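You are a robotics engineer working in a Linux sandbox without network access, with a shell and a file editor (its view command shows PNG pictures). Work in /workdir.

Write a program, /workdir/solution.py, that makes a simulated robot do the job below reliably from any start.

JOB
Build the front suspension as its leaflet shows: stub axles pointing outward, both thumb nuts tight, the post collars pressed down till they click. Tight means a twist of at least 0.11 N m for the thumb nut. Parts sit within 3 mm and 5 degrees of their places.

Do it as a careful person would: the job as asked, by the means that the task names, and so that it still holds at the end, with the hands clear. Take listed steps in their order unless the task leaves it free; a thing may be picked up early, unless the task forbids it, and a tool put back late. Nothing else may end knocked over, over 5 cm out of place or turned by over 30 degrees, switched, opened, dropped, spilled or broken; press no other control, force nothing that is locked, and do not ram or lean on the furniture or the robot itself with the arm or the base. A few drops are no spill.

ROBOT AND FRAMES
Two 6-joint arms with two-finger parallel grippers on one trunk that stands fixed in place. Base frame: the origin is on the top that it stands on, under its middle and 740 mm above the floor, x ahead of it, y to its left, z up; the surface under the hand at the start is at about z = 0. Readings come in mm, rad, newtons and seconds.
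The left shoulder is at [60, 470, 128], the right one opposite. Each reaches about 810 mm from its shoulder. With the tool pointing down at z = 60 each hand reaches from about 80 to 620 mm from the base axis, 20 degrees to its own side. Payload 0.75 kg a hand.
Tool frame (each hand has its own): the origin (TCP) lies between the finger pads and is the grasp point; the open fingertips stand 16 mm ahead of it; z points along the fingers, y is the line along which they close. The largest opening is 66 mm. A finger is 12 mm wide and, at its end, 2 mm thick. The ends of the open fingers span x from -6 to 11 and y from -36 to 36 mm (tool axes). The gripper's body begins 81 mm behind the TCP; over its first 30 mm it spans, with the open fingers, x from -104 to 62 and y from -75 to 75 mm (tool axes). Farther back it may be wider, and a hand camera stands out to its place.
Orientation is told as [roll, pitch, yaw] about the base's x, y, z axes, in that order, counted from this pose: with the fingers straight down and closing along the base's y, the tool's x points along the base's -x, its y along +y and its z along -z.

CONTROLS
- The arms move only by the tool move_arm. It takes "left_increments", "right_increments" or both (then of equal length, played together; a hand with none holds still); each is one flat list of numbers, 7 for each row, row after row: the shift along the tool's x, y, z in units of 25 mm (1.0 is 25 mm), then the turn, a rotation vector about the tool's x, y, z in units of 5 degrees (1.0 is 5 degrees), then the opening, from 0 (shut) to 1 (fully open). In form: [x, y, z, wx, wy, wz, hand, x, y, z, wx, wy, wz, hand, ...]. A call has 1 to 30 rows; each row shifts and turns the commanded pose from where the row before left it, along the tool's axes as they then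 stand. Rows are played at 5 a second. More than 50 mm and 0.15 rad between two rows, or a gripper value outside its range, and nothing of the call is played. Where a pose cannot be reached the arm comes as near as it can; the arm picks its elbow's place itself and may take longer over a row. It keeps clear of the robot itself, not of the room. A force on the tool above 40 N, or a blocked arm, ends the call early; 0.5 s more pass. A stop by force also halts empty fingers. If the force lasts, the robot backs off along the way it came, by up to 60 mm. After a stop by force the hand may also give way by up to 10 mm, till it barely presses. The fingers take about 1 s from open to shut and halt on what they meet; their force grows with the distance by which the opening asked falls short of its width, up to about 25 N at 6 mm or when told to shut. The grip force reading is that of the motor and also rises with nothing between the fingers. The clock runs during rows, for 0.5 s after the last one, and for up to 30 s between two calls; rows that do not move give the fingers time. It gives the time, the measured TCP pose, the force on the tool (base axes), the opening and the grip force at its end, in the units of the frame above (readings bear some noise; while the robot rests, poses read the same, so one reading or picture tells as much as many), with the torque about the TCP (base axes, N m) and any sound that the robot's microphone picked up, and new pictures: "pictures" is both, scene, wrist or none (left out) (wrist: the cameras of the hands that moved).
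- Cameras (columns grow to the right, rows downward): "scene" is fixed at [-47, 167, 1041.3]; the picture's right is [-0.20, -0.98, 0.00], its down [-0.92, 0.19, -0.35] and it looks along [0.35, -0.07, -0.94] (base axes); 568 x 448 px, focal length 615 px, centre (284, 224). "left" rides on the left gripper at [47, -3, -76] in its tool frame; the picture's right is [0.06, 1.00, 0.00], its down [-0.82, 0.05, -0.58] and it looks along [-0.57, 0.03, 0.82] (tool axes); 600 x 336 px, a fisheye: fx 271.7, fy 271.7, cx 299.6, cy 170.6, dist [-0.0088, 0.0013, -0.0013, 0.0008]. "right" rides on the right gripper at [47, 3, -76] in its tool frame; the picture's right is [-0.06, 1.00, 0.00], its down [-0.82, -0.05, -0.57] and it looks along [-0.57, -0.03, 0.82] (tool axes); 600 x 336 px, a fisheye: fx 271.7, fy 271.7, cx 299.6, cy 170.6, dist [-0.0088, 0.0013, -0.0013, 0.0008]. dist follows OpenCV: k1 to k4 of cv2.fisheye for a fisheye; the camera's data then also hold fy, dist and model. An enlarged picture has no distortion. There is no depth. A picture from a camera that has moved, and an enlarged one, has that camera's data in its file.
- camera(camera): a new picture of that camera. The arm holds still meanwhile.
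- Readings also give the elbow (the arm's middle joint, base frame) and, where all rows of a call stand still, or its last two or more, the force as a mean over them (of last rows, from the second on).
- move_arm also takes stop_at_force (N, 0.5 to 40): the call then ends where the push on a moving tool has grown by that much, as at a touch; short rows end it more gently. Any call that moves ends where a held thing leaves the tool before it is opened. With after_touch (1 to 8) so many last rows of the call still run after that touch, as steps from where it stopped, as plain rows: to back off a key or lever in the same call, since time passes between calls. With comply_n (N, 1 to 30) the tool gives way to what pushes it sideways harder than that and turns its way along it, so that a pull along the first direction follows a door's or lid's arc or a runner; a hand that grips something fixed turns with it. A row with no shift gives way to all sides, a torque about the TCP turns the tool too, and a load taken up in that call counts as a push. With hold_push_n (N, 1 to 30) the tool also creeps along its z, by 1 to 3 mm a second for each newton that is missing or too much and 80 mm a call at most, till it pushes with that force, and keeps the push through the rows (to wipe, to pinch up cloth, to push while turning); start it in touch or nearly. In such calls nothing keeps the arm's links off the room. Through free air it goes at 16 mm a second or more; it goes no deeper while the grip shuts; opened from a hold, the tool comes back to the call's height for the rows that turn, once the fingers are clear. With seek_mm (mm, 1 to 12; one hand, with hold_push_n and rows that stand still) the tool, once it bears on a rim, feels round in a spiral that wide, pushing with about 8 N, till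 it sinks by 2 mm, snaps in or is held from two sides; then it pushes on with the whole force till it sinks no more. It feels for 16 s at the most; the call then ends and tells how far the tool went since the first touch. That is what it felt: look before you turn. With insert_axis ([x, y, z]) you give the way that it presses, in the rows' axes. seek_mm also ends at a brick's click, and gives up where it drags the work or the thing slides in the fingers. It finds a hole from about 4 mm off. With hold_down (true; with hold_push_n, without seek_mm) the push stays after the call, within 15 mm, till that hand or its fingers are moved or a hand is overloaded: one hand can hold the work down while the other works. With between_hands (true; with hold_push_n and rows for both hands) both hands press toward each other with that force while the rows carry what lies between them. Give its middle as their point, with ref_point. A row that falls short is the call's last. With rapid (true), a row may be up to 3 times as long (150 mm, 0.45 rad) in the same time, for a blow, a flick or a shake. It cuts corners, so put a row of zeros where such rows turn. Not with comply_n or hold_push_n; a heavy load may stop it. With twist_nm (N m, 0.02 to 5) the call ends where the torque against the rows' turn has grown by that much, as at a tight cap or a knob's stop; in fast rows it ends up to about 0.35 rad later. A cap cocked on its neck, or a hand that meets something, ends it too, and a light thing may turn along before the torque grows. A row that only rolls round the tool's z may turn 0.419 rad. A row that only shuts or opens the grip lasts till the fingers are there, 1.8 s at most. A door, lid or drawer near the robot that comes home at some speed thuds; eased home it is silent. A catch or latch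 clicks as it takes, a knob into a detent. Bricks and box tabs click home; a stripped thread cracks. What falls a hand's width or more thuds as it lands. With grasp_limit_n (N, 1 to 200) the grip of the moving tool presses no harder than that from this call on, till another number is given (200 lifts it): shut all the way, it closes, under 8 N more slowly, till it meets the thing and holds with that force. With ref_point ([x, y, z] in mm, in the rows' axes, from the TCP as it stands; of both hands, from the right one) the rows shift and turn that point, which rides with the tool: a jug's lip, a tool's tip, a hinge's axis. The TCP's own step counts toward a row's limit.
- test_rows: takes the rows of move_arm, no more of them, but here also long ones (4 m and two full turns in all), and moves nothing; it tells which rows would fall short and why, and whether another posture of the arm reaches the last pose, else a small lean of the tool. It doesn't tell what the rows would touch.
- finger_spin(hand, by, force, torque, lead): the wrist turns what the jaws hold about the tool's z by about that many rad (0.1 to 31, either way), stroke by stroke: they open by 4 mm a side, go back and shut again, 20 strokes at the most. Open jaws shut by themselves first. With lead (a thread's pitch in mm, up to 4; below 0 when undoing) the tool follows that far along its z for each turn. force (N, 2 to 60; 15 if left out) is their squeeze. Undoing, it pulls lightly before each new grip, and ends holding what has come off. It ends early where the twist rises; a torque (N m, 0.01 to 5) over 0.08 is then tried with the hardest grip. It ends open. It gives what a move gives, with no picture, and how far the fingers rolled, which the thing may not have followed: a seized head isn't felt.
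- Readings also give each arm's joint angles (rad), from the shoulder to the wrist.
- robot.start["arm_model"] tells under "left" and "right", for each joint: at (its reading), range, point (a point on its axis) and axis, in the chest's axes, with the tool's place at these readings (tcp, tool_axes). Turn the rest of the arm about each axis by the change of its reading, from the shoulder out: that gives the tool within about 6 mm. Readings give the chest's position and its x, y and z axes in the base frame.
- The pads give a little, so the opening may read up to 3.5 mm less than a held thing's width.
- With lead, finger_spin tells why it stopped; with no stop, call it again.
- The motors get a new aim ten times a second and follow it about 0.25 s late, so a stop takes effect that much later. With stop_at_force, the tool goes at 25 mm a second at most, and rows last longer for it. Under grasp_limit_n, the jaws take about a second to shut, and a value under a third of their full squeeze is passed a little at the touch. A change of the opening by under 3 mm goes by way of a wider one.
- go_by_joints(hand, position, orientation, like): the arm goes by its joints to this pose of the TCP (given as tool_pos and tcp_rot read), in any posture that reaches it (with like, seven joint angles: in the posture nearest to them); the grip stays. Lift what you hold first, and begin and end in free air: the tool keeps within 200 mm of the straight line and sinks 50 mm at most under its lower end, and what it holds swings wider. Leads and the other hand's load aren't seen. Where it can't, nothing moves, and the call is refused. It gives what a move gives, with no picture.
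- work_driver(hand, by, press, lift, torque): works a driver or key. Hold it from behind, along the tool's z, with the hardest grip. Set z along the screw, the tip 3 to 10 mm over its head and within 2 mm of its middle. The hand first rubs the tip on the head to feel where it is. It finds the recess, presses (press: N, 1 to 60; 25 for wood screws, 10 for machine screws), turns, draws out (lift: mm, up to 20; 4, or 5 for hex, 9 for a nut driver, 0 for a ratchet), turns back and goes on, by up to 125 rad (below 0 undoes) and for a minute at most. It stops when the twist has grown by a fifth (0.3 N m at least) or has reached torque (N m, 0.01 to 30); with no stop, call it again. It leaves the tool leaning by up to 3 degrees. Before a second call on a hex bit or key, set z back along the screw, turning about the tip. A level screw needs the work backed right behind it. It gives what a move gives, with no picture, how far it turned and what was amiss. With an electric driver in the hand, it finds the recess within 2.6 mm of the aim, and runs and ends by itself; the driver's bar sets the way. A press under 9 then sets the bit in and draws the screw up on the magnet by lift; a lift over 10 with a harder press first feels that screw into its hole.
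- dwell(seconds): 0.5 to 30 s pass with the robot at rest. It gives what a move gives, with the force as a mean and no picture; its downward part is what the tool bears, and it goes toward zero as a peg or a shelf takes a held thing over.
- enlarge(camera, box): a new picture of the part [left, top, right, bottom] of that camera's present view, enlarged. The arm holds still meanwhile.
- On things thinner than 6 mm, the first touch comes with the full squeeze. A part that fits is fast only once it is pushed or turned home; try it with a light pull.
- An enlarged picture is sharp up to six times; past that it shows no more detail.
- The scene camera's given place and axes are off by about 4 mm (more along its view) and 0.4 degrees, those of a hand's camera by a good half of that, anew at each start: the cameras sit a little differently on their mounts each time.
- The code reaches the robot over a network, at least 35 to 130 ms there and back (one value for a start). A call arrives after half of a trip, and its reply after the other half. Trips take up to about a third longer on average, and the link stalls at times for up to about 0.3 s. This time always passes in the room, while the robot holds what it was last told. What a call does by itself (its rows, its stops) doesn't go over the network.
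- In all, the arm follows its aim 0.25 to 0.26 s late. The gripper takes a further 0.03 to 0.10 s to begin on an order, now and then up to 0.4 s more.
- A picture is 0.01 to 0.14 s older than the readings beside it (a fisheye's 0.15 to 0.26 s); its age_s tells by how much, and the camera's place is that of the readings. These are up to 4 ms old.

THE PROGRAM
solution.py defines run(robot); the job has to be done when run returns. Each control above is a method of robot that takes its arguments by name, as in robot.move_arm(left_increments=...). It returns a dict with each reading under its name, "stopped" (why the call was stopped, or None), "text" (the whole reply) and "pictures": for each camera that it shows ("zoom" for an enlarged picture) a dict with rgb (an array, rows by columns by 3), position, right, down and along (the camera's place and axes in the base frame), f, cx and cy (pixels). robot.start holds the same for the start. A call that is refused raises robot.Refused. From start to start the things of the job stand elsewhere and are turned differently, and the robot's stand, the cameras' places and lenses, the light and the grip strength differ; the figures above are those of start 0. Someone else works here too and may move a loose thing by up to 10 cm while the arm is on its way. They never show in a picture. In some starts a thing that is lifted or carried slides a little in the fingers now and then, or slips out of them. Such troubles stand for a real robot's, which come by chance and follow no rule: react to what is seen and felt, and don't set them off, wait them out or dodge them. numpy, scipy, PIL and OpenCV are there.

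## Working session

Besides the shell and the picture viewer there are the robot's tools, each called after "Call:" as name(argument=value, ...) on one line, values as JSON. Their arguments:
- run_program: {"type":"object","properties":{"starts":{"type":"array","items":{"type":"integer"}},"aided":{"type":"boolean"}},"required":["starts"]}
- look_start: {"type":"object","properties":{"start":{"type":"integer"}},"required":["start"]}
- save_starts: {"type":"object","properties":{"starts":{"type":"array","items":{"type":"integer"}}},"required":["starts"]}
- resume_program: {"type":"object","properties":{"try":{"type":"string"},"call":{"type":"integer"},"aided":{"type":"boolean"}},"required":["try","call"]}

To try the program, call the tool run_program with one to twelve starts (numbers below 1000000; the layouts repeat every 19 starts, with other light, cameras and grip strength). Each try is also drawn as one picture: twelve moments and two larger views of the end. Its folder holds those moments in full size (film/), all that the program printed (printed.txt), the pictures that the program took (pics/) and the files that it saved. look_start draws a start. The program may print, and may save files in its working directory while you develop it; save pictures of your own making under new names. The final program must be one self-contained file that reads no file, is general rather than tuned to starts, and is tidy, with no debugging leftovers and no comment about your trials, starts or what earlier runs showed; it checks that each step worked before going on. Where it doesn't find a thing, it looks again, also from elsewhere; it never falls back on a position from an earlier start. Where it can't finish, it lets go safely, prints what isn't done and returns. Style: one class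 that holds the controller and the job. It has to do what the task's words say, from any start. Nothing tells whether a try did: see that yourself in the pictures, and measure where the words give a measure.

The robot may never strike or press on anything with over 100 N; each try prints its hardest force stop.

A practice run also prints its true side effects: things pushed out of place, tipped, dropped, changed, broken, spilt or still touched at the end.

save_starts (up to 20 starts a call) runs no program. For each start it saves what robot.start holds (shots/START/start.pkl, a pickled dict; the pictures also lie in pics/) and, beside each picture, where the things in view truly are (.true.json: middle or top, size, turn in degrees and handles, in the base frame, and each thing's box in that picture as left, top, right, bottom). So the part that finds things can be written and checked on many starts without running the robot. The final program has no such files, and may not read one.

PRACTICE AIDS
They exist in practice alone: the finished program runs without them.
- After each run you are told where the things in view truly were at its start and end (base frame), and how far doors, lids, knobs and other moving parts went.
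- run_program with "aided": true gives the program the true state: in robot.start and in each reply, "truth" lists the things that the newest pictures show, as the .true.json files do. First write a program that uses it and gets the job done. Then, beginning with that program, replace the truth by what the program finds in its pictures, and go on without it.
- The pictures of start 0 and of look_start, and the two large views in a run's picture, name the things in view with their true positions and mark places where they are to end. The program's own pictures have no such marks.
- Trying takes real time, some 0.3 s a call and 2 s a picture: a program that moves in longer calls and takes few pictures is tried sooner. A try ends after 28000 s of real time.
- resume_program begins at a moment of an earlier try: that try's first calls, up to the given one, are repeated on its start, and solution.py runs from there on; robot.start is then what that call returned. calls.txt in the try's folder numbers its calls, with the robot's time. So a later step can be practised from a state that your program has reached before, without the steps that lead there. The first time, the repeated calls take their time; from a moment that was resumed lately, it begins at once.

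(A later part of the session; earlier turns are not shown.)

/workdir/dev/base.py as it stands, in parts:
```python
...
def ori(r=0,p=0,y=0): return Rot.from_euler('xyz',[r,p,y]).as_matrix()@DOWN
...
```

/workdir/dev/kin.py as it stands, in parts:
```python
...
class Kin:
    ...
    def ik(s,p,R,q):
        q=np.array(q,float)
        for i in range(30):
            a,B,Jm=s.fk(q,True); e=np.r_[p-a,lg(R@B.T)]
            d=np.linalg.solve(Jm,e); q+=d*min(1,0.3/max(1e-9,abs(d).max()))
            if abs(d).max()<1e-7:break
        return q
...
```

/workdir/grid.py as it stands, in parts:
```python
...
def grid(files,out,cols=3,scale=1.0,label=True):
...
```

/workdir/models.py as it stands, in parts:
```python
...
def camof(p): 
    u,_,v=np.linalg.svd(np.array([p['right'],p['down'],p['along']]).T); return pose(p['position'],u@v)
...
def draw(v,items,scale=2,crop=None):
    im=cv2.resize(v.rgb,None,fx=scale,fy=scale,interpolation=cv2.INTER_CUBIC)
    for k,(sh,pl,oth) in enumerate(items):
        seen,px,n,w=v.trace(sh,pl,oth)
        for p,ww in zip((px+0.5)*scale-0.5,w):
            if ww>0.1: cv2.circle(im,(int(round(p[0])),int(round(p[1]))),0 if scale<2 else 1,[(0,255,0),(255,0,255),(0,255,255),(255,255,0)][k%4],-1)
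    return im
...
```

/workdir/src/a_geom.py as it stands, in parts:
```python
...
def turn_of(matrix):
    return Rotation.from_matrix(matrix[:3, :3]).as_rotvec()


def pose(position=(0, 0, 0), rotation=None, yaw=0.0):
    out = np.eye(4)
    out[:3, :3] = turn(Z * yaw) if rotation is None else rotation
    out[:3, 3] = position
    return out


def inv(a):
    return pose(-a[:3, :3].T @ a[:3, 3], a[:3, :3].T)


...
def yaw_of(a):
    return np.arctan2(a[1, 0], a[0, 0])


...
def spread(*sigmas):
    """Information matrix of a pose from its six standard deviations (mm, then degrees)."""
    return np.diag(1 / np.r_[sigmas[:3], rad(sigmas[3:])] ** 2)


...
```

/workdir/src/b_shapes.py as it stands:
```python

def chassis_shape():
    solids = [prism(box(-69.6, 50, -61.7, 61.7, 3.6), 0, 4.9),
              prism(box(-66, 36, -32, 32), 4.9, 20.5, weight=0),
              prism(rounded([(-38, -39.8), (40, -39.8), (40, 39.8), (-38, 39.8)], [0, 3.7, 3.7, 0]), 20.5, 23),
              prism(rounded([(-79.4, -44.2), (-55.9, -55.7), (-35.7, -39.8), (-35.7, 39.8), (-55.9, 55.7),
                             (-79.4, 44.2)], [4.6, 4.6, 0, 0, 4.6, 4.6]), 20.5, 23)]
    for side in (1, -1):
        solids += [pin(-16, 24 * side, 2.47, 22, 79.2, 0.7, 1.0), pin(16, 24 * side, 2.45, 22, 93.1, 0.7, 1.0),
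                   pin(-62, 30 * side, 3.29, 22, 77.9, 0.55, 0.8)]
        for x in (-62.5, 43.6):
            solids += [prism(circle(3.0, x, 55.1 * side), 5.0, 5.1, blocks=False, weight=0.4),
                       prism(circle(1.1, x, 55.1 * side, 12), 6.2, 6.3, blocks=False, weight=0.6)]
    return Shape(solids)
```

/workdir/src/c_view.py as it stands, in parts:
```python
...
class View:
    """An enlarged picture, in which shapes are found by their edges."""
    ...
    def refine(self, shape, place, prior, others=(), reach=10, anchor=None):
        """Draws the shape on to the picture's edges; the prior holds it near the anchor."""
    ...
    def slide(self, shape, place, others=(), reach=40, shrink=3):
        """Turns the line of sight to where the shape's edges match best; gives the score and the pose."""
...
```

```bash
cd /workdir; cat fit_p.py fit_q.py fit_ch.py findch.py grid.py; python -c "
import pickle,numpy as np,cv2
from PIL import Image
d=pickle.load(open('runs/007_start0/log.pkl','rb'))
st,log=d if isinstance(d,tuple) else (None,d)
print(len(log),[l[0] for l in log])
ims=[cv2.resize(l[5]['rgb'],(250,250),interpolation=cv2.INTER_AREA) for l in log]
while len(ims)%8: ims.append(np.zeros((250,250,3),np.uint8))
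Image.fromarray(np.vstack([np.hstack(ims[i:i+8]) for i in range(0,len(ims),8)])).save('tmp/a.png')
"
```

```text
from models import *
from grid import grid
import re,sys
T0=json.load(open('shots/0/pics/000_scene.true.json'))['things']
T2={}
for f in glob.glob('shots/2/pics/*.true.json'):
    for t in json.load(open(f))['things']:T2[t['name'],t['centre'][0]]=t
T2=list(T2.values())
key={'riser block':'riser','lower wishbone':'lower','left steering block':'steerL','right steering block':'steerR','kingpin spring':'spring','upper wishbone':'upper','cross brace':'brace','foam bumper':'foam','bumper plate':'plate','thumb nut':'nut','post collar':'collar'}
pics=[(loadpic(f),T0) for f in sorted(glob.glob('runs/005_start0/pics/*zoom.png'))]+[(l[5],T0) for l in pickle.load(open('runs/006_start0/log.pkl','rb'))]+[(l[5],T2) for l in pickle.load(open('runs/006_start2/log.pkl','rb')) if l[0] in('lower wishbone','kingpin spring','thumb nut')]
SH={k:D[k][0](D[k][1]) for k in D if k!='chassis'}
OBS={k:[] for k in SH}
for p,T in pics:
    v=View(p);C=inv(camof(p))
    for t in T:
        k=key[t['name']];sh=SH[k];c=apply(C,t['centre'])
        if c[2]<50 or not v.inside(v.project(c),60) or v.f/c[2]<(2.3 if k in('foam',) else 3.3 if k not in('nut','spring','collar') else 6): continue
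        best=[]
        for y in ([0] if k in('nut','spring','collar') else [0,90,180,270]):
            W=pose(t['centre'],yaw=rad(t['yaw']+y))@pose(-sh.middle)
            sc,pl=v.slide(sh,C@W,reach=int(0.13*v.f),shrink=max(3,int(v.f/250)))
            best.append((sc,y,pl))
        sc,y,pl=max(best,key=lambda b:b[0])
        for r in (24,14,8):
            f=v.refine(sh,pl,spread(10,10,10,3,3,5),reach=r);pl=f.place
        print(k,y,round(sc,2),round(f.quality,2),round(v.f/c[2],1))
        if f.quality>0.35: OBS[k].append(dict(v=v,pl=pl,prior=spread(10,10,10,3,3,5),p=p))
pickle.dump({k:[dict(o,v=None) for o in os] for k,os in OBS.items()},open('tmp/obs.pkl','wb'))
from models import *
from grid import grid
import sys
OBS=pickle.load(open('tmp/obs.pkl','rb'))
fix=dict(riser=['hx'],brace=['hx'],plate=['hx'],upper=['hx'],lower=['hx'],collar=['r'],nut=['h','bv','hb'],spring=['h','bv','hb'],foam=[],steerL=['al'])
ims=[]
for k in sys.argv[1:]:
    obs=OBS[k]
    if k=='steerL': obs=obs+[dict(o,mk=D['steerR'][0]) for o in OBS['steerR']]
    for o in obs:o['v']=View(o['p'])
    p=shapefit(k,obs,[a for a in D[k][1] if a not in fix[k]],iters=7)
    for o in obs[:3]:
        sh=o.get('mk',D[k][0])(p);v=o['v'];px=v.project(apply(o['pl'],sh.corners));c=(px.min(0)+px.max(0))/2;h=np.ptp(px,axis=0).max()/2+15
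        s=max(1,int(np.ceil(300/h)));im=draw(v,[(sh,o['pl'],())],s)
        ims.append(np.array(Image.fromarray(im).crop(tuple(np.r_[c-h,c+h]*s)).resize((600,600),Image.LANCZOS)))
grid(ims,'tmp/a.png',3)
from models import *
from grid import grid
import time,models
log=pickle.load(open('runs/006_start0/log.pkl','rb'))
def mk(p):
    s=[prism(box(p.bx0,p.bx1,-p.by,p.by,p.br),0,p.bz,0.0),
       prism(box(-66,36,-32,32),3,19,weight=0),
       prism(rounded([(p.wax-2,-p.hy),(p.cx,-p.hy),(p.cx,p.hy),(p.wax-2,p.hy)],[0,p.cr,p.cr,0]),p.z0,p.z1),
       prism(rounded([(p.nx,-p.ny),(p.wx,-p.wy),(p.wax,-p.hy),(p.wax,p.hy),(p.wx,p.wy),(p.nx,p.ny)],[p.nr,p.nr,0,0,p.nr,p.nr]),p.z0,p.z1)]
    for y in (1,-1):
        s+=[pin(-p.px,24*y,p.pr,p.z1-1,p.pz,0.7,1.0),pin(p.px,24*y,p.sr,p.z1-1,p.sz,0.7,1.0),pin(p.ox,p.oy*y,p.orad,p.z1-1,p.oz,0.55,0.8)]
        for x in (p.s0,p.s1): s.append(prism(circle(p.scr,x,p.sy*y),p.bz+0.1,p.bz+0.2,blocks=False,weight=0.7));s.append(prism(circle(p.shr,x,p.sy*y,12),p.bz+p.shz-0.1,p.bz+p.shz,blocks=False))
    return Shape(s)
p=P(bx0=-70,bx1=50,by=62,br=4,bz=5,wax=-36,hy=40,cx=40,cr=4,z0=21,z1=23.5,nx=-80,ny=44,wx=-56,wy=56,nr=4.5,px=16,pr=2.5,pz=79,sr=2.5,sz=93.3,ox=-62,oy=30,orad=3.3,oz=78,s0=-63,s1=43,sy=55,scr=3.4,shr=1.2,shz=1)
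D['chassis']=mk,p
sh=mk(p); W=pose((365.6,106.5,-2),yaw=0.012)
obs=[]
for l in log:
    if l[0]!='chassis':continue
    v=View(l[5]);t=time.time()
    sc,pl=v.slide(sh,inv(camof(l[5]))@W,reach=100);t1=time.time()
    for r in (30,20,12):
        f=v.refine(sh,pl,spread(10,10,10,5,5,5),reach=r);pl=f.place
    print(sc,f.quality,v.grain,t1-t,time.time()-t1)
    obs.append(dict(v=v,pl=f.place,prior=spread(10,10,10,5,5,5)))
p=shapefit('chassis',obs,list(p),iters=7)
sh=mk(p)
grid([draw(obs[i]['v'],[(sh,obs[i]['pl'],())],2)[100:1150,100:1100] for i in (5,11)],'tmp/a.png',2)
from models import *
from grid import grid
exec(open('src/b_shapes.py').read())
sh=chassis_shape();ims=[];out={}
for i in range(19):
    s=pickle.load(open(f'shots/{i}/start.pkl','rb'));p=s['pictures']['scene']
    p=dict(p,rgb=cv2.resize(p['rgb'],None,fx=2,fy=2,interpolation=cv2.INTER_CUBIC),f=p['f']*2,cx=p['cx']*2,cy=p['cy']*2)
    v=View(p);C=camof(p);best=[]
    for y in range(-20,21,5):
        best.append(v.slide(sh,inv(C)@pose((350,50,0),yaw=rad(y)),reach=110,shrink=2)+(y,))
    sc,pl,y=max(best,key=lambda b:b[0]);W=C@pl;d=W[:3,3]-C[:3,3];W[:3,3]=C[:3,3]-d*C[2,3]/d[2]
    f=v.refine(sh,inv(C)@W,spread(10,10,.01,.01,.01,5),reach=8);W=C@f.place
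    print(i,round(sc,2),round(f.quality,2),W[:3,3],np.degrees(yaw_of(W)).round(1),'L %.0f R %.0f'%(np.hypot(W[0,3]-60,W[1,3]-470),np.hypot(W[0,3]-60,W[1,3]+470)))
    c=v.project(apply(f.place,sh.middle));out[i]=W
    ims.append(np.array(Image.fromarray(draw(v,[(sh,f.place,())],1)).crop(tuple(np.r_[c-150,c+150]))))
grid(ims,'tmp/a.png',5);pickle.dump(out,open('tmp/ch.pkl','wb'))
import sys,numpy as np
from PIL import Image,ImageDraw
def grid(files,out,cols=3,scale=1.0,label=True):
    ims=[Image.open(f).convert('RGB') if isinstance(f,str) else Image.fromarray(f) for f in files]
    w=int(max(i.width for i in ims)*scale);h=int(max(i.height for i in ims)*scale)
    rows=(len(ims)+cols-1)//cols
    G=Image.new('RGB',(w*cols,h*rows))
    for k,i in enumerate(ims):
        if scale!=1: i=i.resize((int(i.width*scale),int(i.height*scale)),Image.LANCZOS)
        if label and isinstance(files[k],str): ImageDraw.Draw(i).text((3,3),files[k].split('/')[-1],fill=(0,255,255))
        G.paste(i,((k%cols)*w,(k//cols)*h))
    G.save(out)
if __name__=='__main__':
    grid(sys.argv[4:],sys.argv[1],int(sys.argv[2]),float(sys.argv[3]))
36 ['right steering block', 'right steering block', 'right steering block', 'right steering block', 'upper wishbone', 'upper wishbone', 'upper wishbone', 'lower wishbone', 'lower wishbone', 'lower wishbone', 'riser block', 'riser block', 'riser block', 'thumb nut', 'thumb nut', 'thumb nut', 'post collar', 'post collar', 'post collar', 'kingpin spring', 'kingpin spring', 'kingpin spring', 'foam bumper', 'foam bumper', 'foam bumper', 'foam bumper', 'cross brace', 'cross brace', 'cross brace', 'bumper plate', 'bumper plate', 'bumper plate', 'finger', 'finger', 'finger', 'finger']
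```

View /workdir/tmp/a.png

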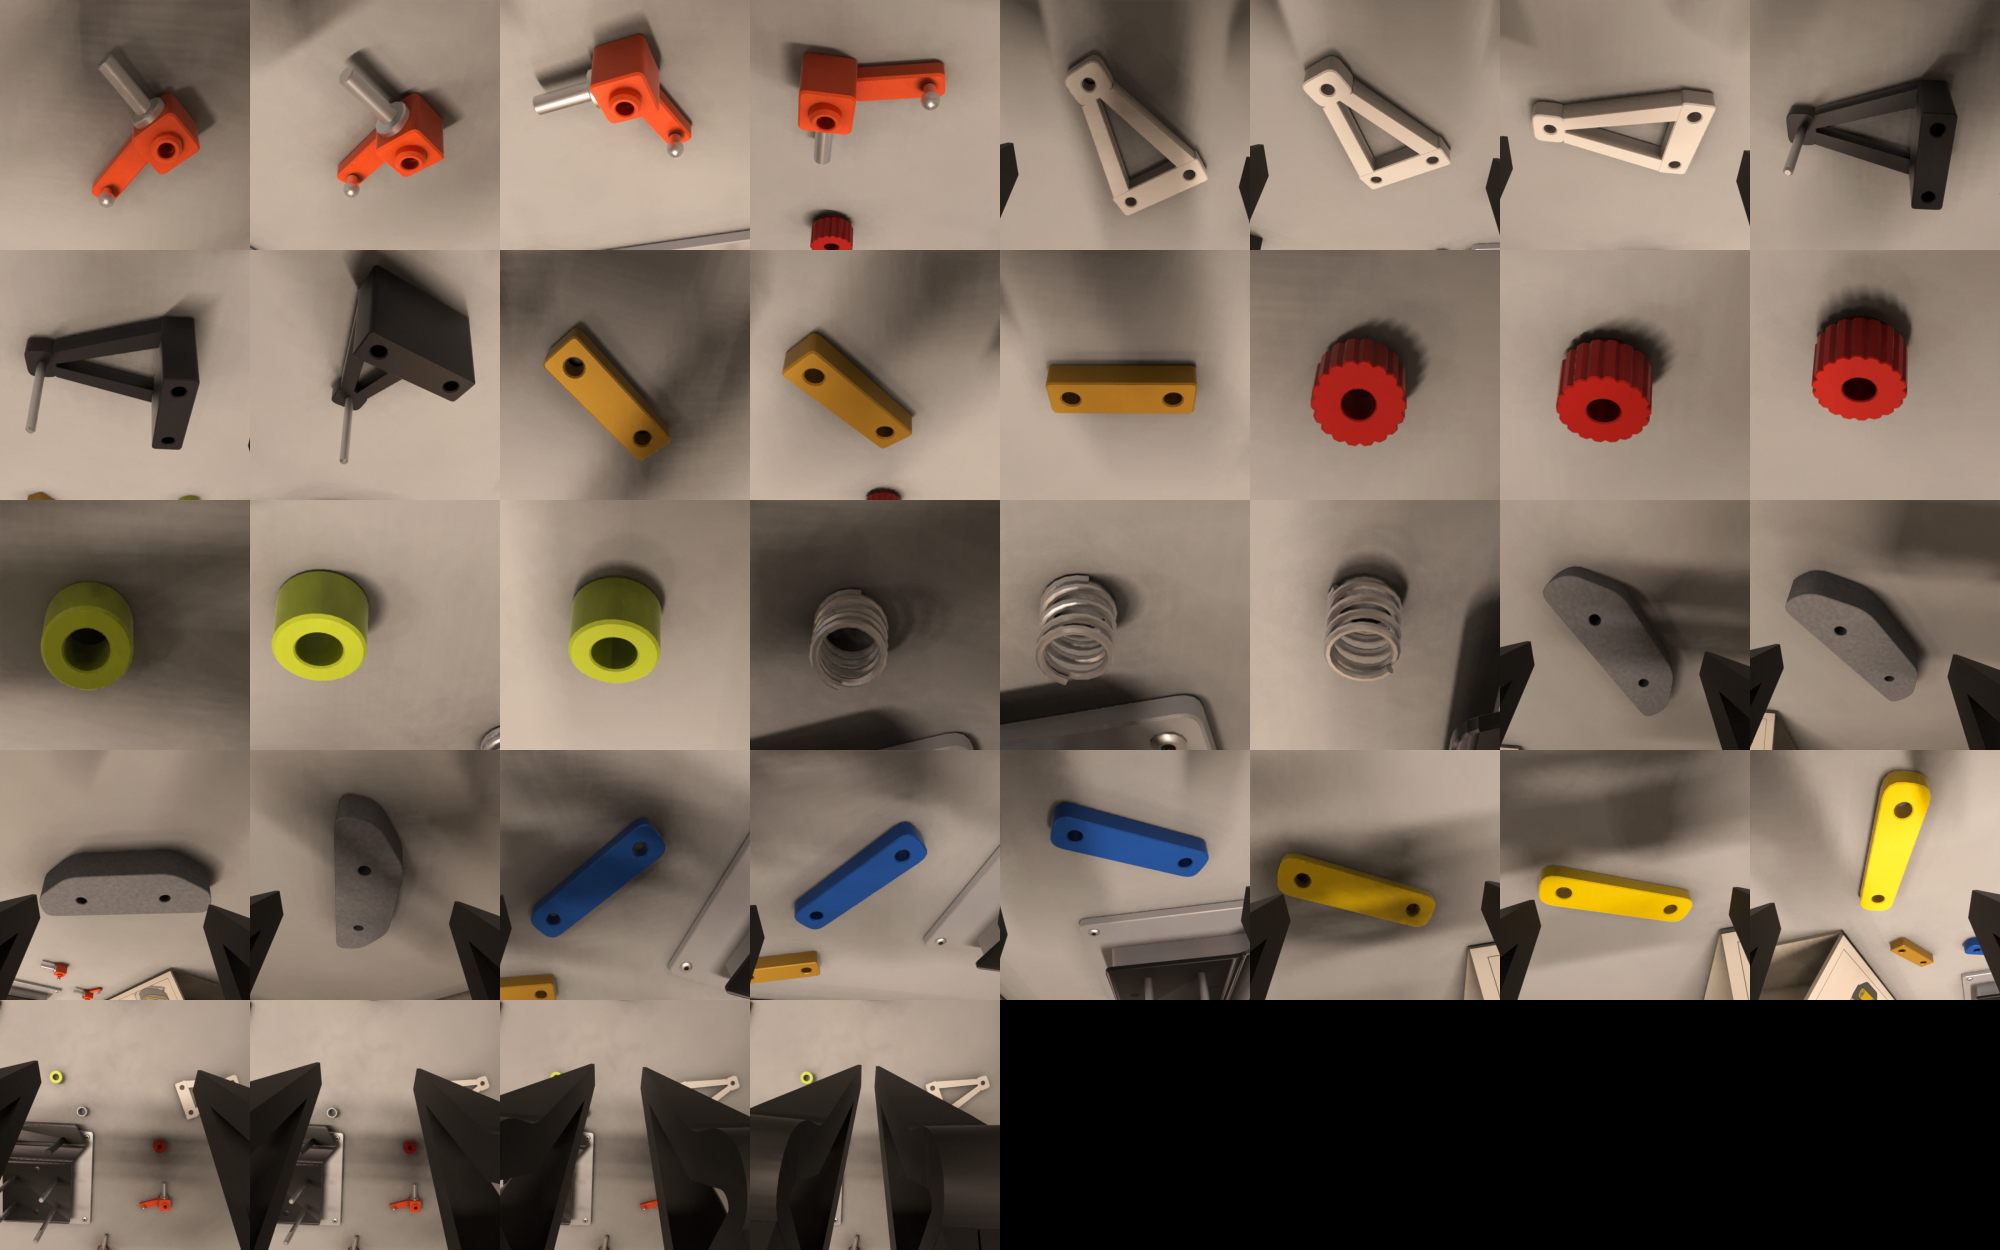

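```bash
cd /workdir; cat > fit_c7.py <<'E'
from models import *
from grid import grid
import sys,time
exec(open('src/b_shapes.py').read())
sh=chassis_shape();CH=pickle.load(open('tmp/ch.pkl','rb'))
for s in map(int,sys.argv[1:]):
    st,log=pickle.load(open(f'runs/007_start{s}/log.pkl','rb'))
    W=CH[s].copy();W=pose((W[0,3],W[1,3],0),yaw=yaw_of(W));out=[];ims=[]
    for l in log:
        v=View(l[5]);C=camof(l[5])
        sc,pl=v.slide(sh,inv(C)@W,reach=100)
        for r in (30,20,12,8):
            f=v.refine(sh,pl,spread(10,10,10,5,5,5),reach=r);pl=f.place
        out.append(dict(tag=l[0],cp=l[2],cR=l[3],r=l[4],C=C,pl=pl,I=f.information,q=f.quality,n=f.count))
        ims.append(draw(v,[(sh,pl,())],1))
    print(s,np.round([o['q'] for o in out],2),flush=True)
    pickle.dump((dict(st,pictures={k:{a:b for a,b in p.items() if a!='rgb'} for k,p in st['pictures'].items()}),out),open(f'tmp/c7_{s}.pkl','wb'))
    grid(ims[::3],f'tmp/c7_{s}.png',7,0.45)
E
export OMP_NUM_THREADS=1 OPENBLAS_NUM_THREADS=1; time (python fit_c7.py 2 5 & python fit_c7.py 7 13; wait)
```

```text
7 [0.43 0.44 0.54 0.53 0.45 0.65 0.62 0.67 0.75 0.63 0.53 0.56 0.46 0.45 0.36 0.38 0.35 0.52 0.64 0.6  0.69 0.8  0.79 0.75 0.8  0.79 0.41 0.43 0.35 0.4  0.4  0.41 0.37 0.4  0.39 0.44 0.4  0.38 0.42
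 0.39 0.44 0.45 0.43 0.4  0.37 0.36 0.38 0.41 0.4  0.42 0.42 0.41 0.44 0.4  0.41 0.42 0.64 0.63 0.71 0.7  0.6 ]
2 [0.74 0.79 0.81 0.29 0.78 0.78 0.79 0.75 0.7  0.71 0.74 0.72 0.78 0.73 0.76 0.77 0.76 0.79 0.77 0.78 0.73 0.77 0.71 0.75 0.69 0.68 0.74 0.76 0.74 0.73 0.73 0.73 0.75 0.77 0.75 0.73 0.75 0.75 0.74
 0.75 0.79 0.73 0.72 0.77 0.72 0.74 0.77 0.76 0.76 0.73 0.73 0.77 0.77 0.77 0.72 0.72 0.68 0.68 0.65 0.76 0.59]
13 [0.39 0.49 0.52 0.56 0.45 0.67 0.67 0.68 0.7  0.66 0.57 0.53 0.51 0.47 0.35 0.45 0.37 0.53 0.65 0.66 0.69 0.8  0.75 0.73 0.74 0.77 0.41 0.47 0.42 0.38 0.39 0.37 0.4  0.4  0.38 0.37 0.37 0.37 0.37
 0.47 0.39 0.38 0.44 0.37 0.36 0.39 0.38 0.35 0.38 0.38 0.38 0.37 0.38 0.37 0.38 0.38 0.68 0.63 0.66 0.64 0.67]
5 [0.32 0.4  0.39 0.46 0.51 0.57 0.65 0.57 0.47 0.51 0.72 0.47 0.49 0.35 0.39 0.5  0.45 0.51 0.73 0.65 0.47 0.83 0.9  0.85 0.91 0.75 0.53 0.46 0.56 0.61 0.62 0.59 0.41 0.52 0.53 0.52 0.56 0.44 0.6
 0.53 0.64 0.52 0.52 0.52 0.52 0.53 0.53 0.56 0.56 0.57 0.48 0.53 0.52 0.49 0.53 0.53 0.69 0.66 0.7  0.75 0.77]
real	1m33.117s
user	2m57.305s
sys	0m4.953s
```

```bash
cd /workdir; cat > an7.py <<'E'
from models import *
import sys
from scipy.optimize import least_squares
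exec(open('dev/base.py').read());exec(open('dev/kin.py').read())
CH=pickle.load(open('tmp/ch.pkl','rb'))
def load(s,qmin=0.6):
    st,out=pickle.load(open(f'tmp/c7_{s}.pkl','rb'));K=Kin(st,'left')
    T0=pose(st['left_tool_pos'],ori(*st['left_tcp_rot']));M=inv(T0)@camof(st['pictures']['left'])
    for o in out:
        T=o['C']@inv(M);o['q_']=K.ik(T[:3,3],T[:3,:3],np.array(o['r']['left_joint angles'])[J])
        o['qc']=K.ik(o['cp'],o['cR'],o['q_'])
    return K,M,[o for o in out if o['q']>qmin]
if __name__=='__main__':
    s=int(sys.argv[1]);K,M,O=load(s)
    print(K.ax,K.pt,K.q0)
    for o in O:
        W=o['C']@o['pl'];print(o['tag'],W[:3,3].round(1),np.degrees(turn_of(W)).round(2),np.degrees(o['q_']).round(1),((o['q_']-o['qc'])*1e3).round(1),np.sqrt(np.diag(np.linalg.inv(o['I'])))[:3].round(2))
E
python an7.py 2
```

```text
[[ 0.     0.    -1.   ]
 [ 0.766  0.642  0.   ]
 [ 0.766  0.642  0.   ]
 [-0.639  0.762 -0.109]
 [ 0.766  0.642 -0.   ]
 [ 0.008 -0.009  1.   ]] [[ 60.  470.   80. ]
 [ 60.  470.  128. ]
 [120.  398.5 419.3]
 [247.7 246.1 441.1]
 [311.6 169.9 451.9]
 [310.8 170.9 347.2]] [0.873 0.114 1.348 0.    1.691 0.871]
c [377.9 115.5   1.6] [ 1.41 -0.92  2.4 ] [  48.2   20.8   69.7   -0.8   91.9 -122.7] [ 2.2 -7.   3.  -2.4  8.4  8.4] [0.04 0.04 0.11]
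c [376.6 112.9   2.2] [ 0.96 -1.23  4.21] [  50.9   21.    70.9   -2.1   87.4 -109.6] [ -3.4  -7.1 -13.3   0.5   8.9  -6.4] [0.04 0.04 0.11]
c [374.3 116.4   2.8] [ 1.27 -0.74  3.47] [ 51.4  20.9  77.2   0.1  80.7 -98.7] [ 0.5 14.5 -9.8 -9.5  7.   0.9] [0.04 0.04 0.1 ]
c [373.8 120.6  -1.2] [ 1.73 -0.79  4.04] [ 50.5  17.1  87.5   0.4  74.3 -75.1] [ -1.3  31.2 -17.4  -7.1  11.9  -1.2] [0.04 0.04 0.09]
c [375.8 115.4   4.1] [ 1.97 -0.56  3.56] [ 50.4  28.6  63.2  -0.1  88.7 -72.8] [ 0.9 -3.6 -1.4 -0.1  5.3 -4.7] [0.04 0.04 0.09]
c [372.8 119.1   3.2] [ 1.76 -0.87  3.61] [ 50.8  25.8  70.   -0.1  86.1 -60.3] [-2.6 31.1 -7.7  0.2  5.5 -1.4] [0.04 0.04 0.09]
c [374.7 120.1   1. ] [ 1.51 -1.11  4.52] [ 49.7  25.   75.2  -1.9  81.9 -48.2] [ 1.  28.9 -2.1  2.2 -0.8 -2.3] [0.04 0.03 0.09]
c [372.4 119.5   4. ] [ 1.57 -0.58  4.  ] [ 47.5  22.   76.4   0.2  82.5 -42.5] [ 3.8 30.4 -6.4 -5.4 -2.6 -4.9] [0.04 0.04 0.09]
c [370.8 118.4   2.5] [ 1.82 -0.53  4.03] [ 48.1  21.9  76.8   0.7  82.5 -35.7] [-3.2 -2.5 -4.6 -3.3 -0.1 -1.1] [0.04 0.04 0.09]
c [368.9 120.1   3.4] [ 1.8  -0.78  3.82] [ 52.7  21.9  77.1  -0.4  84.1 -15.1] [-5.1 29.3 -6.2  2.6 -1.3 -3.3] [0.05 0.03 0.09]
c [376.2 122.9   4.5] [ 1.73 -0.77  3.87] [ 48.2  21.9  73.6  -1.   87.3 -15.4] [ 1.3 11.4 12.2 -1.3 -3.2  4.2] [0.04 0.04 0.1 ]
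c [366.3 114.4   0.7] [ 1.52 -0.28  4.01] [50.9 27.9 68.   0.7 85.   1.8] [ -1.8 -12.   15.6  -1.8   0.7  -2.3] [0.05 0.03 0.09]
c [367.9 119.9   3.7] [ 1.51 -1.07  3.55] [55.4 21.8 79.3 -5.7 79.7 16. ] [ -4.8  32.3 -10.1   0.9   6.4  -5.3] [0.06 0.04 0.09]
c [368.2 121.1   5. ] [1.58 0.06 4.51] [52.  21.3 78.4 -1.7 83.7 23.3] [ 4.1 33.3 -2.6 -4.3  4.3 -2.6] [0.05 0.04 0.1 ]
c [367.2 120.4   6.7] [ 1.98 -0.66  4.  ] [53.9 21.3 72.  -2.6 91.7 32.3] [-0.6 27.4 11.6  0.5 -5.9 -0.3] [0.05 0.04 0.1 ]
c [369.3 118.2  -4.6] [ 0.9  -0.61  4.95] [52.  20.1 83.1 -1.4 77.7 43. ] [  1.5  30.8 -12.7  -1.2  13.9  -4.5] [0.05 0.04 0.1 ]
c [365.  116.6   2.8] [1.36 0.38 3.49] [50.2 18.3 79.7  4.3 80.4 55.1] [ 0.9 28.8  7.7 -5.5 -1.2 -3.7] [0.04 0.04 0.09]
c [364.3 116.1   0.5] [ 1.79 -0.24  3.5 ] [54.2 20.3 78.   0.2 80.3 65.5] [ -6.2 -10.9   7.2   2.8   3.2  -4.9] [0.05 0.04 0.1 ]
c [370.1 117.9   3.8] [ 1.5  -0.36  4.01] [50.2 20.3 77.  -1.  81.9 69.8] [ 0.  17.1  5.6  2.4 -2.2 -8.6] [0.04 0.04 0.09]
c [361.7 113.2  -1. ] [1.23 0.19 4.  ] [52.7 20.3 79.7  0.9 80.2 81.3] [ -4.3  -3.9 -13.2  -2.8   8.8  -6.9] [0.05 0.04 0.1 ]
c [370.4 114.2   9.2] [ 1.45 -0.71  4.24] [52.7 23.2 65.7 -2.2 91.6 89.9] [  2.6 -11.8   8.    0.6   0.1  -2.3] [0.04 0.04 0.1 ]
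c [365.8 116.2  -1.1] [ 1.16 -0.84  4.6 ] [ 54.5  20.7  79.   -4.2  83.2 105.2] [-3.2 27.4 -9.6  2.6  6.8 -7.4] [0.05 0.04 0.1 ]
c [373.7 107.9   3.4] [0.25 0.3  5.02] [ 48.8  23.7  70.2   1.2  85.  109.9] [ 0.9 -7.3  2.  -3.5  0.4 -4.2] [0.04 0.04 0.09]
c [368.4 113.1   1.8] [ 1.18 -0.29  3.5 ] [ 51.1  18.4  82.7   0.   79.9 121.2] [ -2.   30.1 -12.5  -1.2   7.4  -3.5] [0.05 0.03 0.09]
c [369.2 107.    5. ] [ 0.8  -0.63  3.87] [ 54.6  25.6  62.   -1.6  89.4 135.9] [ -3.3 -12.5  12.5  -2.6  -7.   -5.1] [0.04 0.04 0.11]
j0 [366.3 117.1   2.8] [ 1.62 -0.25  3.18] [51.3 23.  75.1  0.1 83.4 33.8] [-4.7 29.3 -8.8  1.1  5.5 -1.2] [0.04 0.04 0.09]
j0 [366.2 117.1   3.1] [ 1.63 -0.29  3.15] [51.9 23.  75.1  0.1 83.5 33.8] [-3.6 29.3 -9.4  1.   6.2 -1.5] [0.04 0.04 0.09]
j0 [367.8 118.5   3.1] [ 1.64 -0.28  3.47] [51.4 22.9 75.1  0.  83.5 33.9] [ 3.9 28.5 -9.   0.3  6.2 -0.4] [0.04 0.04 0.09]
j0 [367.8 118.3   2.8] [ 1.64 -0.24  3.41] [50.9 22.9 75.2  0.  83.4 33.9] [ 3.2 27.8 -6.4 -0.   5.6 -0.8] [0.04 0.04 0.09]
j0 [366.2 117.1   3. ] [ 1.62 -0.25  3.22] [51.  22.8 75.3  0.  83.4 34. ] [-2.3 26.5 -5.   0.1  5.3  1.3] [0.04 0.04 0.09]
j1 [366.7 117.4   2.6] [ 1.64 -0.23  3.27] [51.  22.9 75.7  0.  83.1 34. ] [ -1.7 -12.8   1.5   0.2  -0.5   1.7] [0.04 0.04 0.09]
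j1 [366.2 117.9  -1.7] [ 2.17 -0.11  3.19] [51.  25.4 75.7  0.  83.2 34. ] [-1.7 -9.   1.6  0.3  1.7  1.6] [0.05 0.04 0.09]
j1 [367.5 116.4   7.5] [ 1.37 -0.64  3.24] [51.1 23.4 75.4 -0.1 83.5 34.1] [ 0.1 36.  -2.8 -1.8  6.7  2.9] [0.04 0.04 0.08]
j1 [367.8 116.9   7.5] [ 1.09 -0.64  3.31] [51.1 20.7 75.5 -0.  83.4 34. ] [-0.1 29.  -2.2 -0.7  4.9  2.4] [0.04 0.04 0.09]
j1 [366.7 117.8   2. ] [ 1.62 -0.13  3.31] [51.2 20.8 75.4 -0.  83.5 34.1] [ 0.8 -8.2 -3.2 -0.8  5.9  3.3] [0.05 0.04 0.1 ]
j2 [365.8 119.2   1.5] [ 1.79 -0.1   3.28] [51.2 21.1 75.8  0.  83.5 34. ] [  0.4  -4.  -18.3  -0.4   6.7   2.4] [0.04 0.04 0.09]
j2 [366.6 118.9   1.9] [ 1.79 -0.12  3.3 ] [51.2 21.1 76.9  0.  83.5 34.1] [  0.2  -3.3 -20.9  -0.4   7.3   2.7] [0.04 0.04 0.09]
j2 [370.1 113.9   6.6] [ 1.03 -0.64  3.3 ] [51.2 21.2 75.6  0.  83.5 34.1] [ 0.6 -2.3 -0.  -0.3  6.6  3.2] [0.04 0.04 0.09]
j2 [367.8 116.2   4.3] [ 1.35 -0.38  3.34] [51.2 21.3 74.  -0.  83.5 34.1] [ 0.5 -0.3 -5.2 -0.8  7.4  3. ] [0.05 0.04 0.09]
j2 [365.7 118.9   0.9] [ 1.75 -0.11  3.33] [51.2 21.3 75.  -0.  83.3 34.1] [  0.4  -0.5 -10.6  -0.5   3.8   2.6] [0.05 0.04 0.09]
j3 [365.7 117.1   2.6] [1.49 0.01 3.32] [51.2 21.3 75.1  0.4 83.4 34.1] [ 0.7 -0.5 -8.9 -6.6  4.3  3.1] [0.05 0.04 0.09]
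j3 [365.9 117.9   2.6] [1.58 0.   3.29] [51.2 21.3 75.1  1.3 83.5 34. ] [ 0.2 -0.6 -8.5 -5.4  6.7  2.1] [0.05 0.04 0.09]
j3 [367.9 118.5   3.1] [ 1.71 -0.47  3.27] [51.2 21.3 75.   0.3 83.5 34. ] [  0.4   0.3 -10.4   5.4   6.9   1.7] [0.04 0.04 0.09]
j3 [367.7 118.3   2.8] [ 1.66 -0.37  3.29] [51.2 21.3 75.1 -0.7 83.3 34. ] [ 0.6 -0.3 -8.4  2.1  3.1  1.8] [0.05 0.04 0.09]
j3 [366.1 116.8   2.6] [ 1.48 -0.11  3.32] [51.2 21.4 75.  -0.3 83.4 34. ] [ 0.8  1.  -9.8 -6.4  4.1  2.1] [0.05 0.04 0.09]
j4 [366.5 117.9   2.7] [ 1.6  -0.24  3.32] [51.1 21.3 75.1  0.1 83.7 33.9] [-0.3  0.1 -8.1  0.6 -3.3 -0. ] [0.04 0.04 0.09]
j4 [366.5 118.6   2.8] [ 1.74 -0.2   3.3 ] [51.1 21.3 75.1  0.1 84.7 33.9] [-0.4  0.4 -8.4  0.5 -0.5  0.1] [0.04 0.04 0.09]
j4 [367.9 116.7   2.9] [ 1.43 -0.47  3.31] [51.1 21.3 75.1  0.1 83.9 33.9] [-0.3  0.4 -8.2  0.5 14.   0. ] [0.04 0.04 0.09]
j4 [367.2 117.    2.8] [ 1.49 -0.25  3.29] [51.1 21.4 75.   0.  83.  33.9] [-0.5  1.4 -9.7  0.4 12.2 -0.5] [0.05 0.04 0.09]
j4 [366.7 117.5   2.8] [ 1.58 -0.2   3.29] [51.1 21.4 75.1  0.  83.1 33.9] [-0.4  1.4 -9.3  0.4 -1.1 -0.5] [0.05 0.04 0.09]
j5 [366.1 118.1   2.9] [ 1.67 -0.2   3.47] [51.1 21.4 75.1  0.1 83.2 34.4] [-0.2  1.1 -8.4  0.6  1.4 -6.1] [0.04 0.04 0.09]
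j5 [366.7 117.7   2.8] [ 1.6  -0.29  3.44] [51.1 21.4 75.1  0.  83.5 35.3] [-0.3  1.3 -7.9  0.4  7.2 -3.5] [0.04 0.04 0.09]
j5 [366.8 117.6   2.7] [ 1.59 -0.3   3.28] [51.1 21.4 75.2  0.1 83.5 34. ] [-0.2  1.4 -7.8  0.4  7.1  1.9] [0.04 0.04 0.09]
j5 [366.7 117.6   2.6] [ 1.57 -0.16  3.09] [51.1 21.4 75.2  0.1 83.5 33.2] [-0.5  1.5 -7.5  0.7  7.1  1.9] [0.05 0.04 0.09]
j5 [366.8 117.7   3. ] [ 1.57 -0.18  3.33] [51.1 21.4 75.1  0.  83.6 33.5] [-0.5  1.4 -8.4  0.4  7.8 -7.7] [0.05 0.04 0.09]
far [369.4 129.6   0.7] [ 1.47 -0.52  2.3 ] [ 57.  -14.9 123.7  -0.1  71.8  17.6] [-8.7 16.3 -2.9 -2.  -2.5  1.8] [0.11 0.1  0.11]
far [368.1 124.8   5.3] [ 1.01 -0.58  3.17] [75.8  5.8 99.8 -0.3 74.2 75.6] [ -8.8  -7.7   9.1  -6.4  -5.4 -11.6] [0.15 0.05 0.11]
far [379.2 126.4  -4. ] [ 1.98 -0.16  1.73] [ 27.7  -7.3 116.1   0.   71.9 -62.4] [4.4 5.6 4.6 1.3 1.1 4.2] [0.05 0.16 0.11]
far [382.8 112.2  -3.6] [ 1.85 -0.18  2.34] [ 28.1  17.4  83.2   0.1  79.2 -91.6] [-3.7 -5.7  4.4  3.4 -1.3  2.4] [0.07 0.11 0.11]
```

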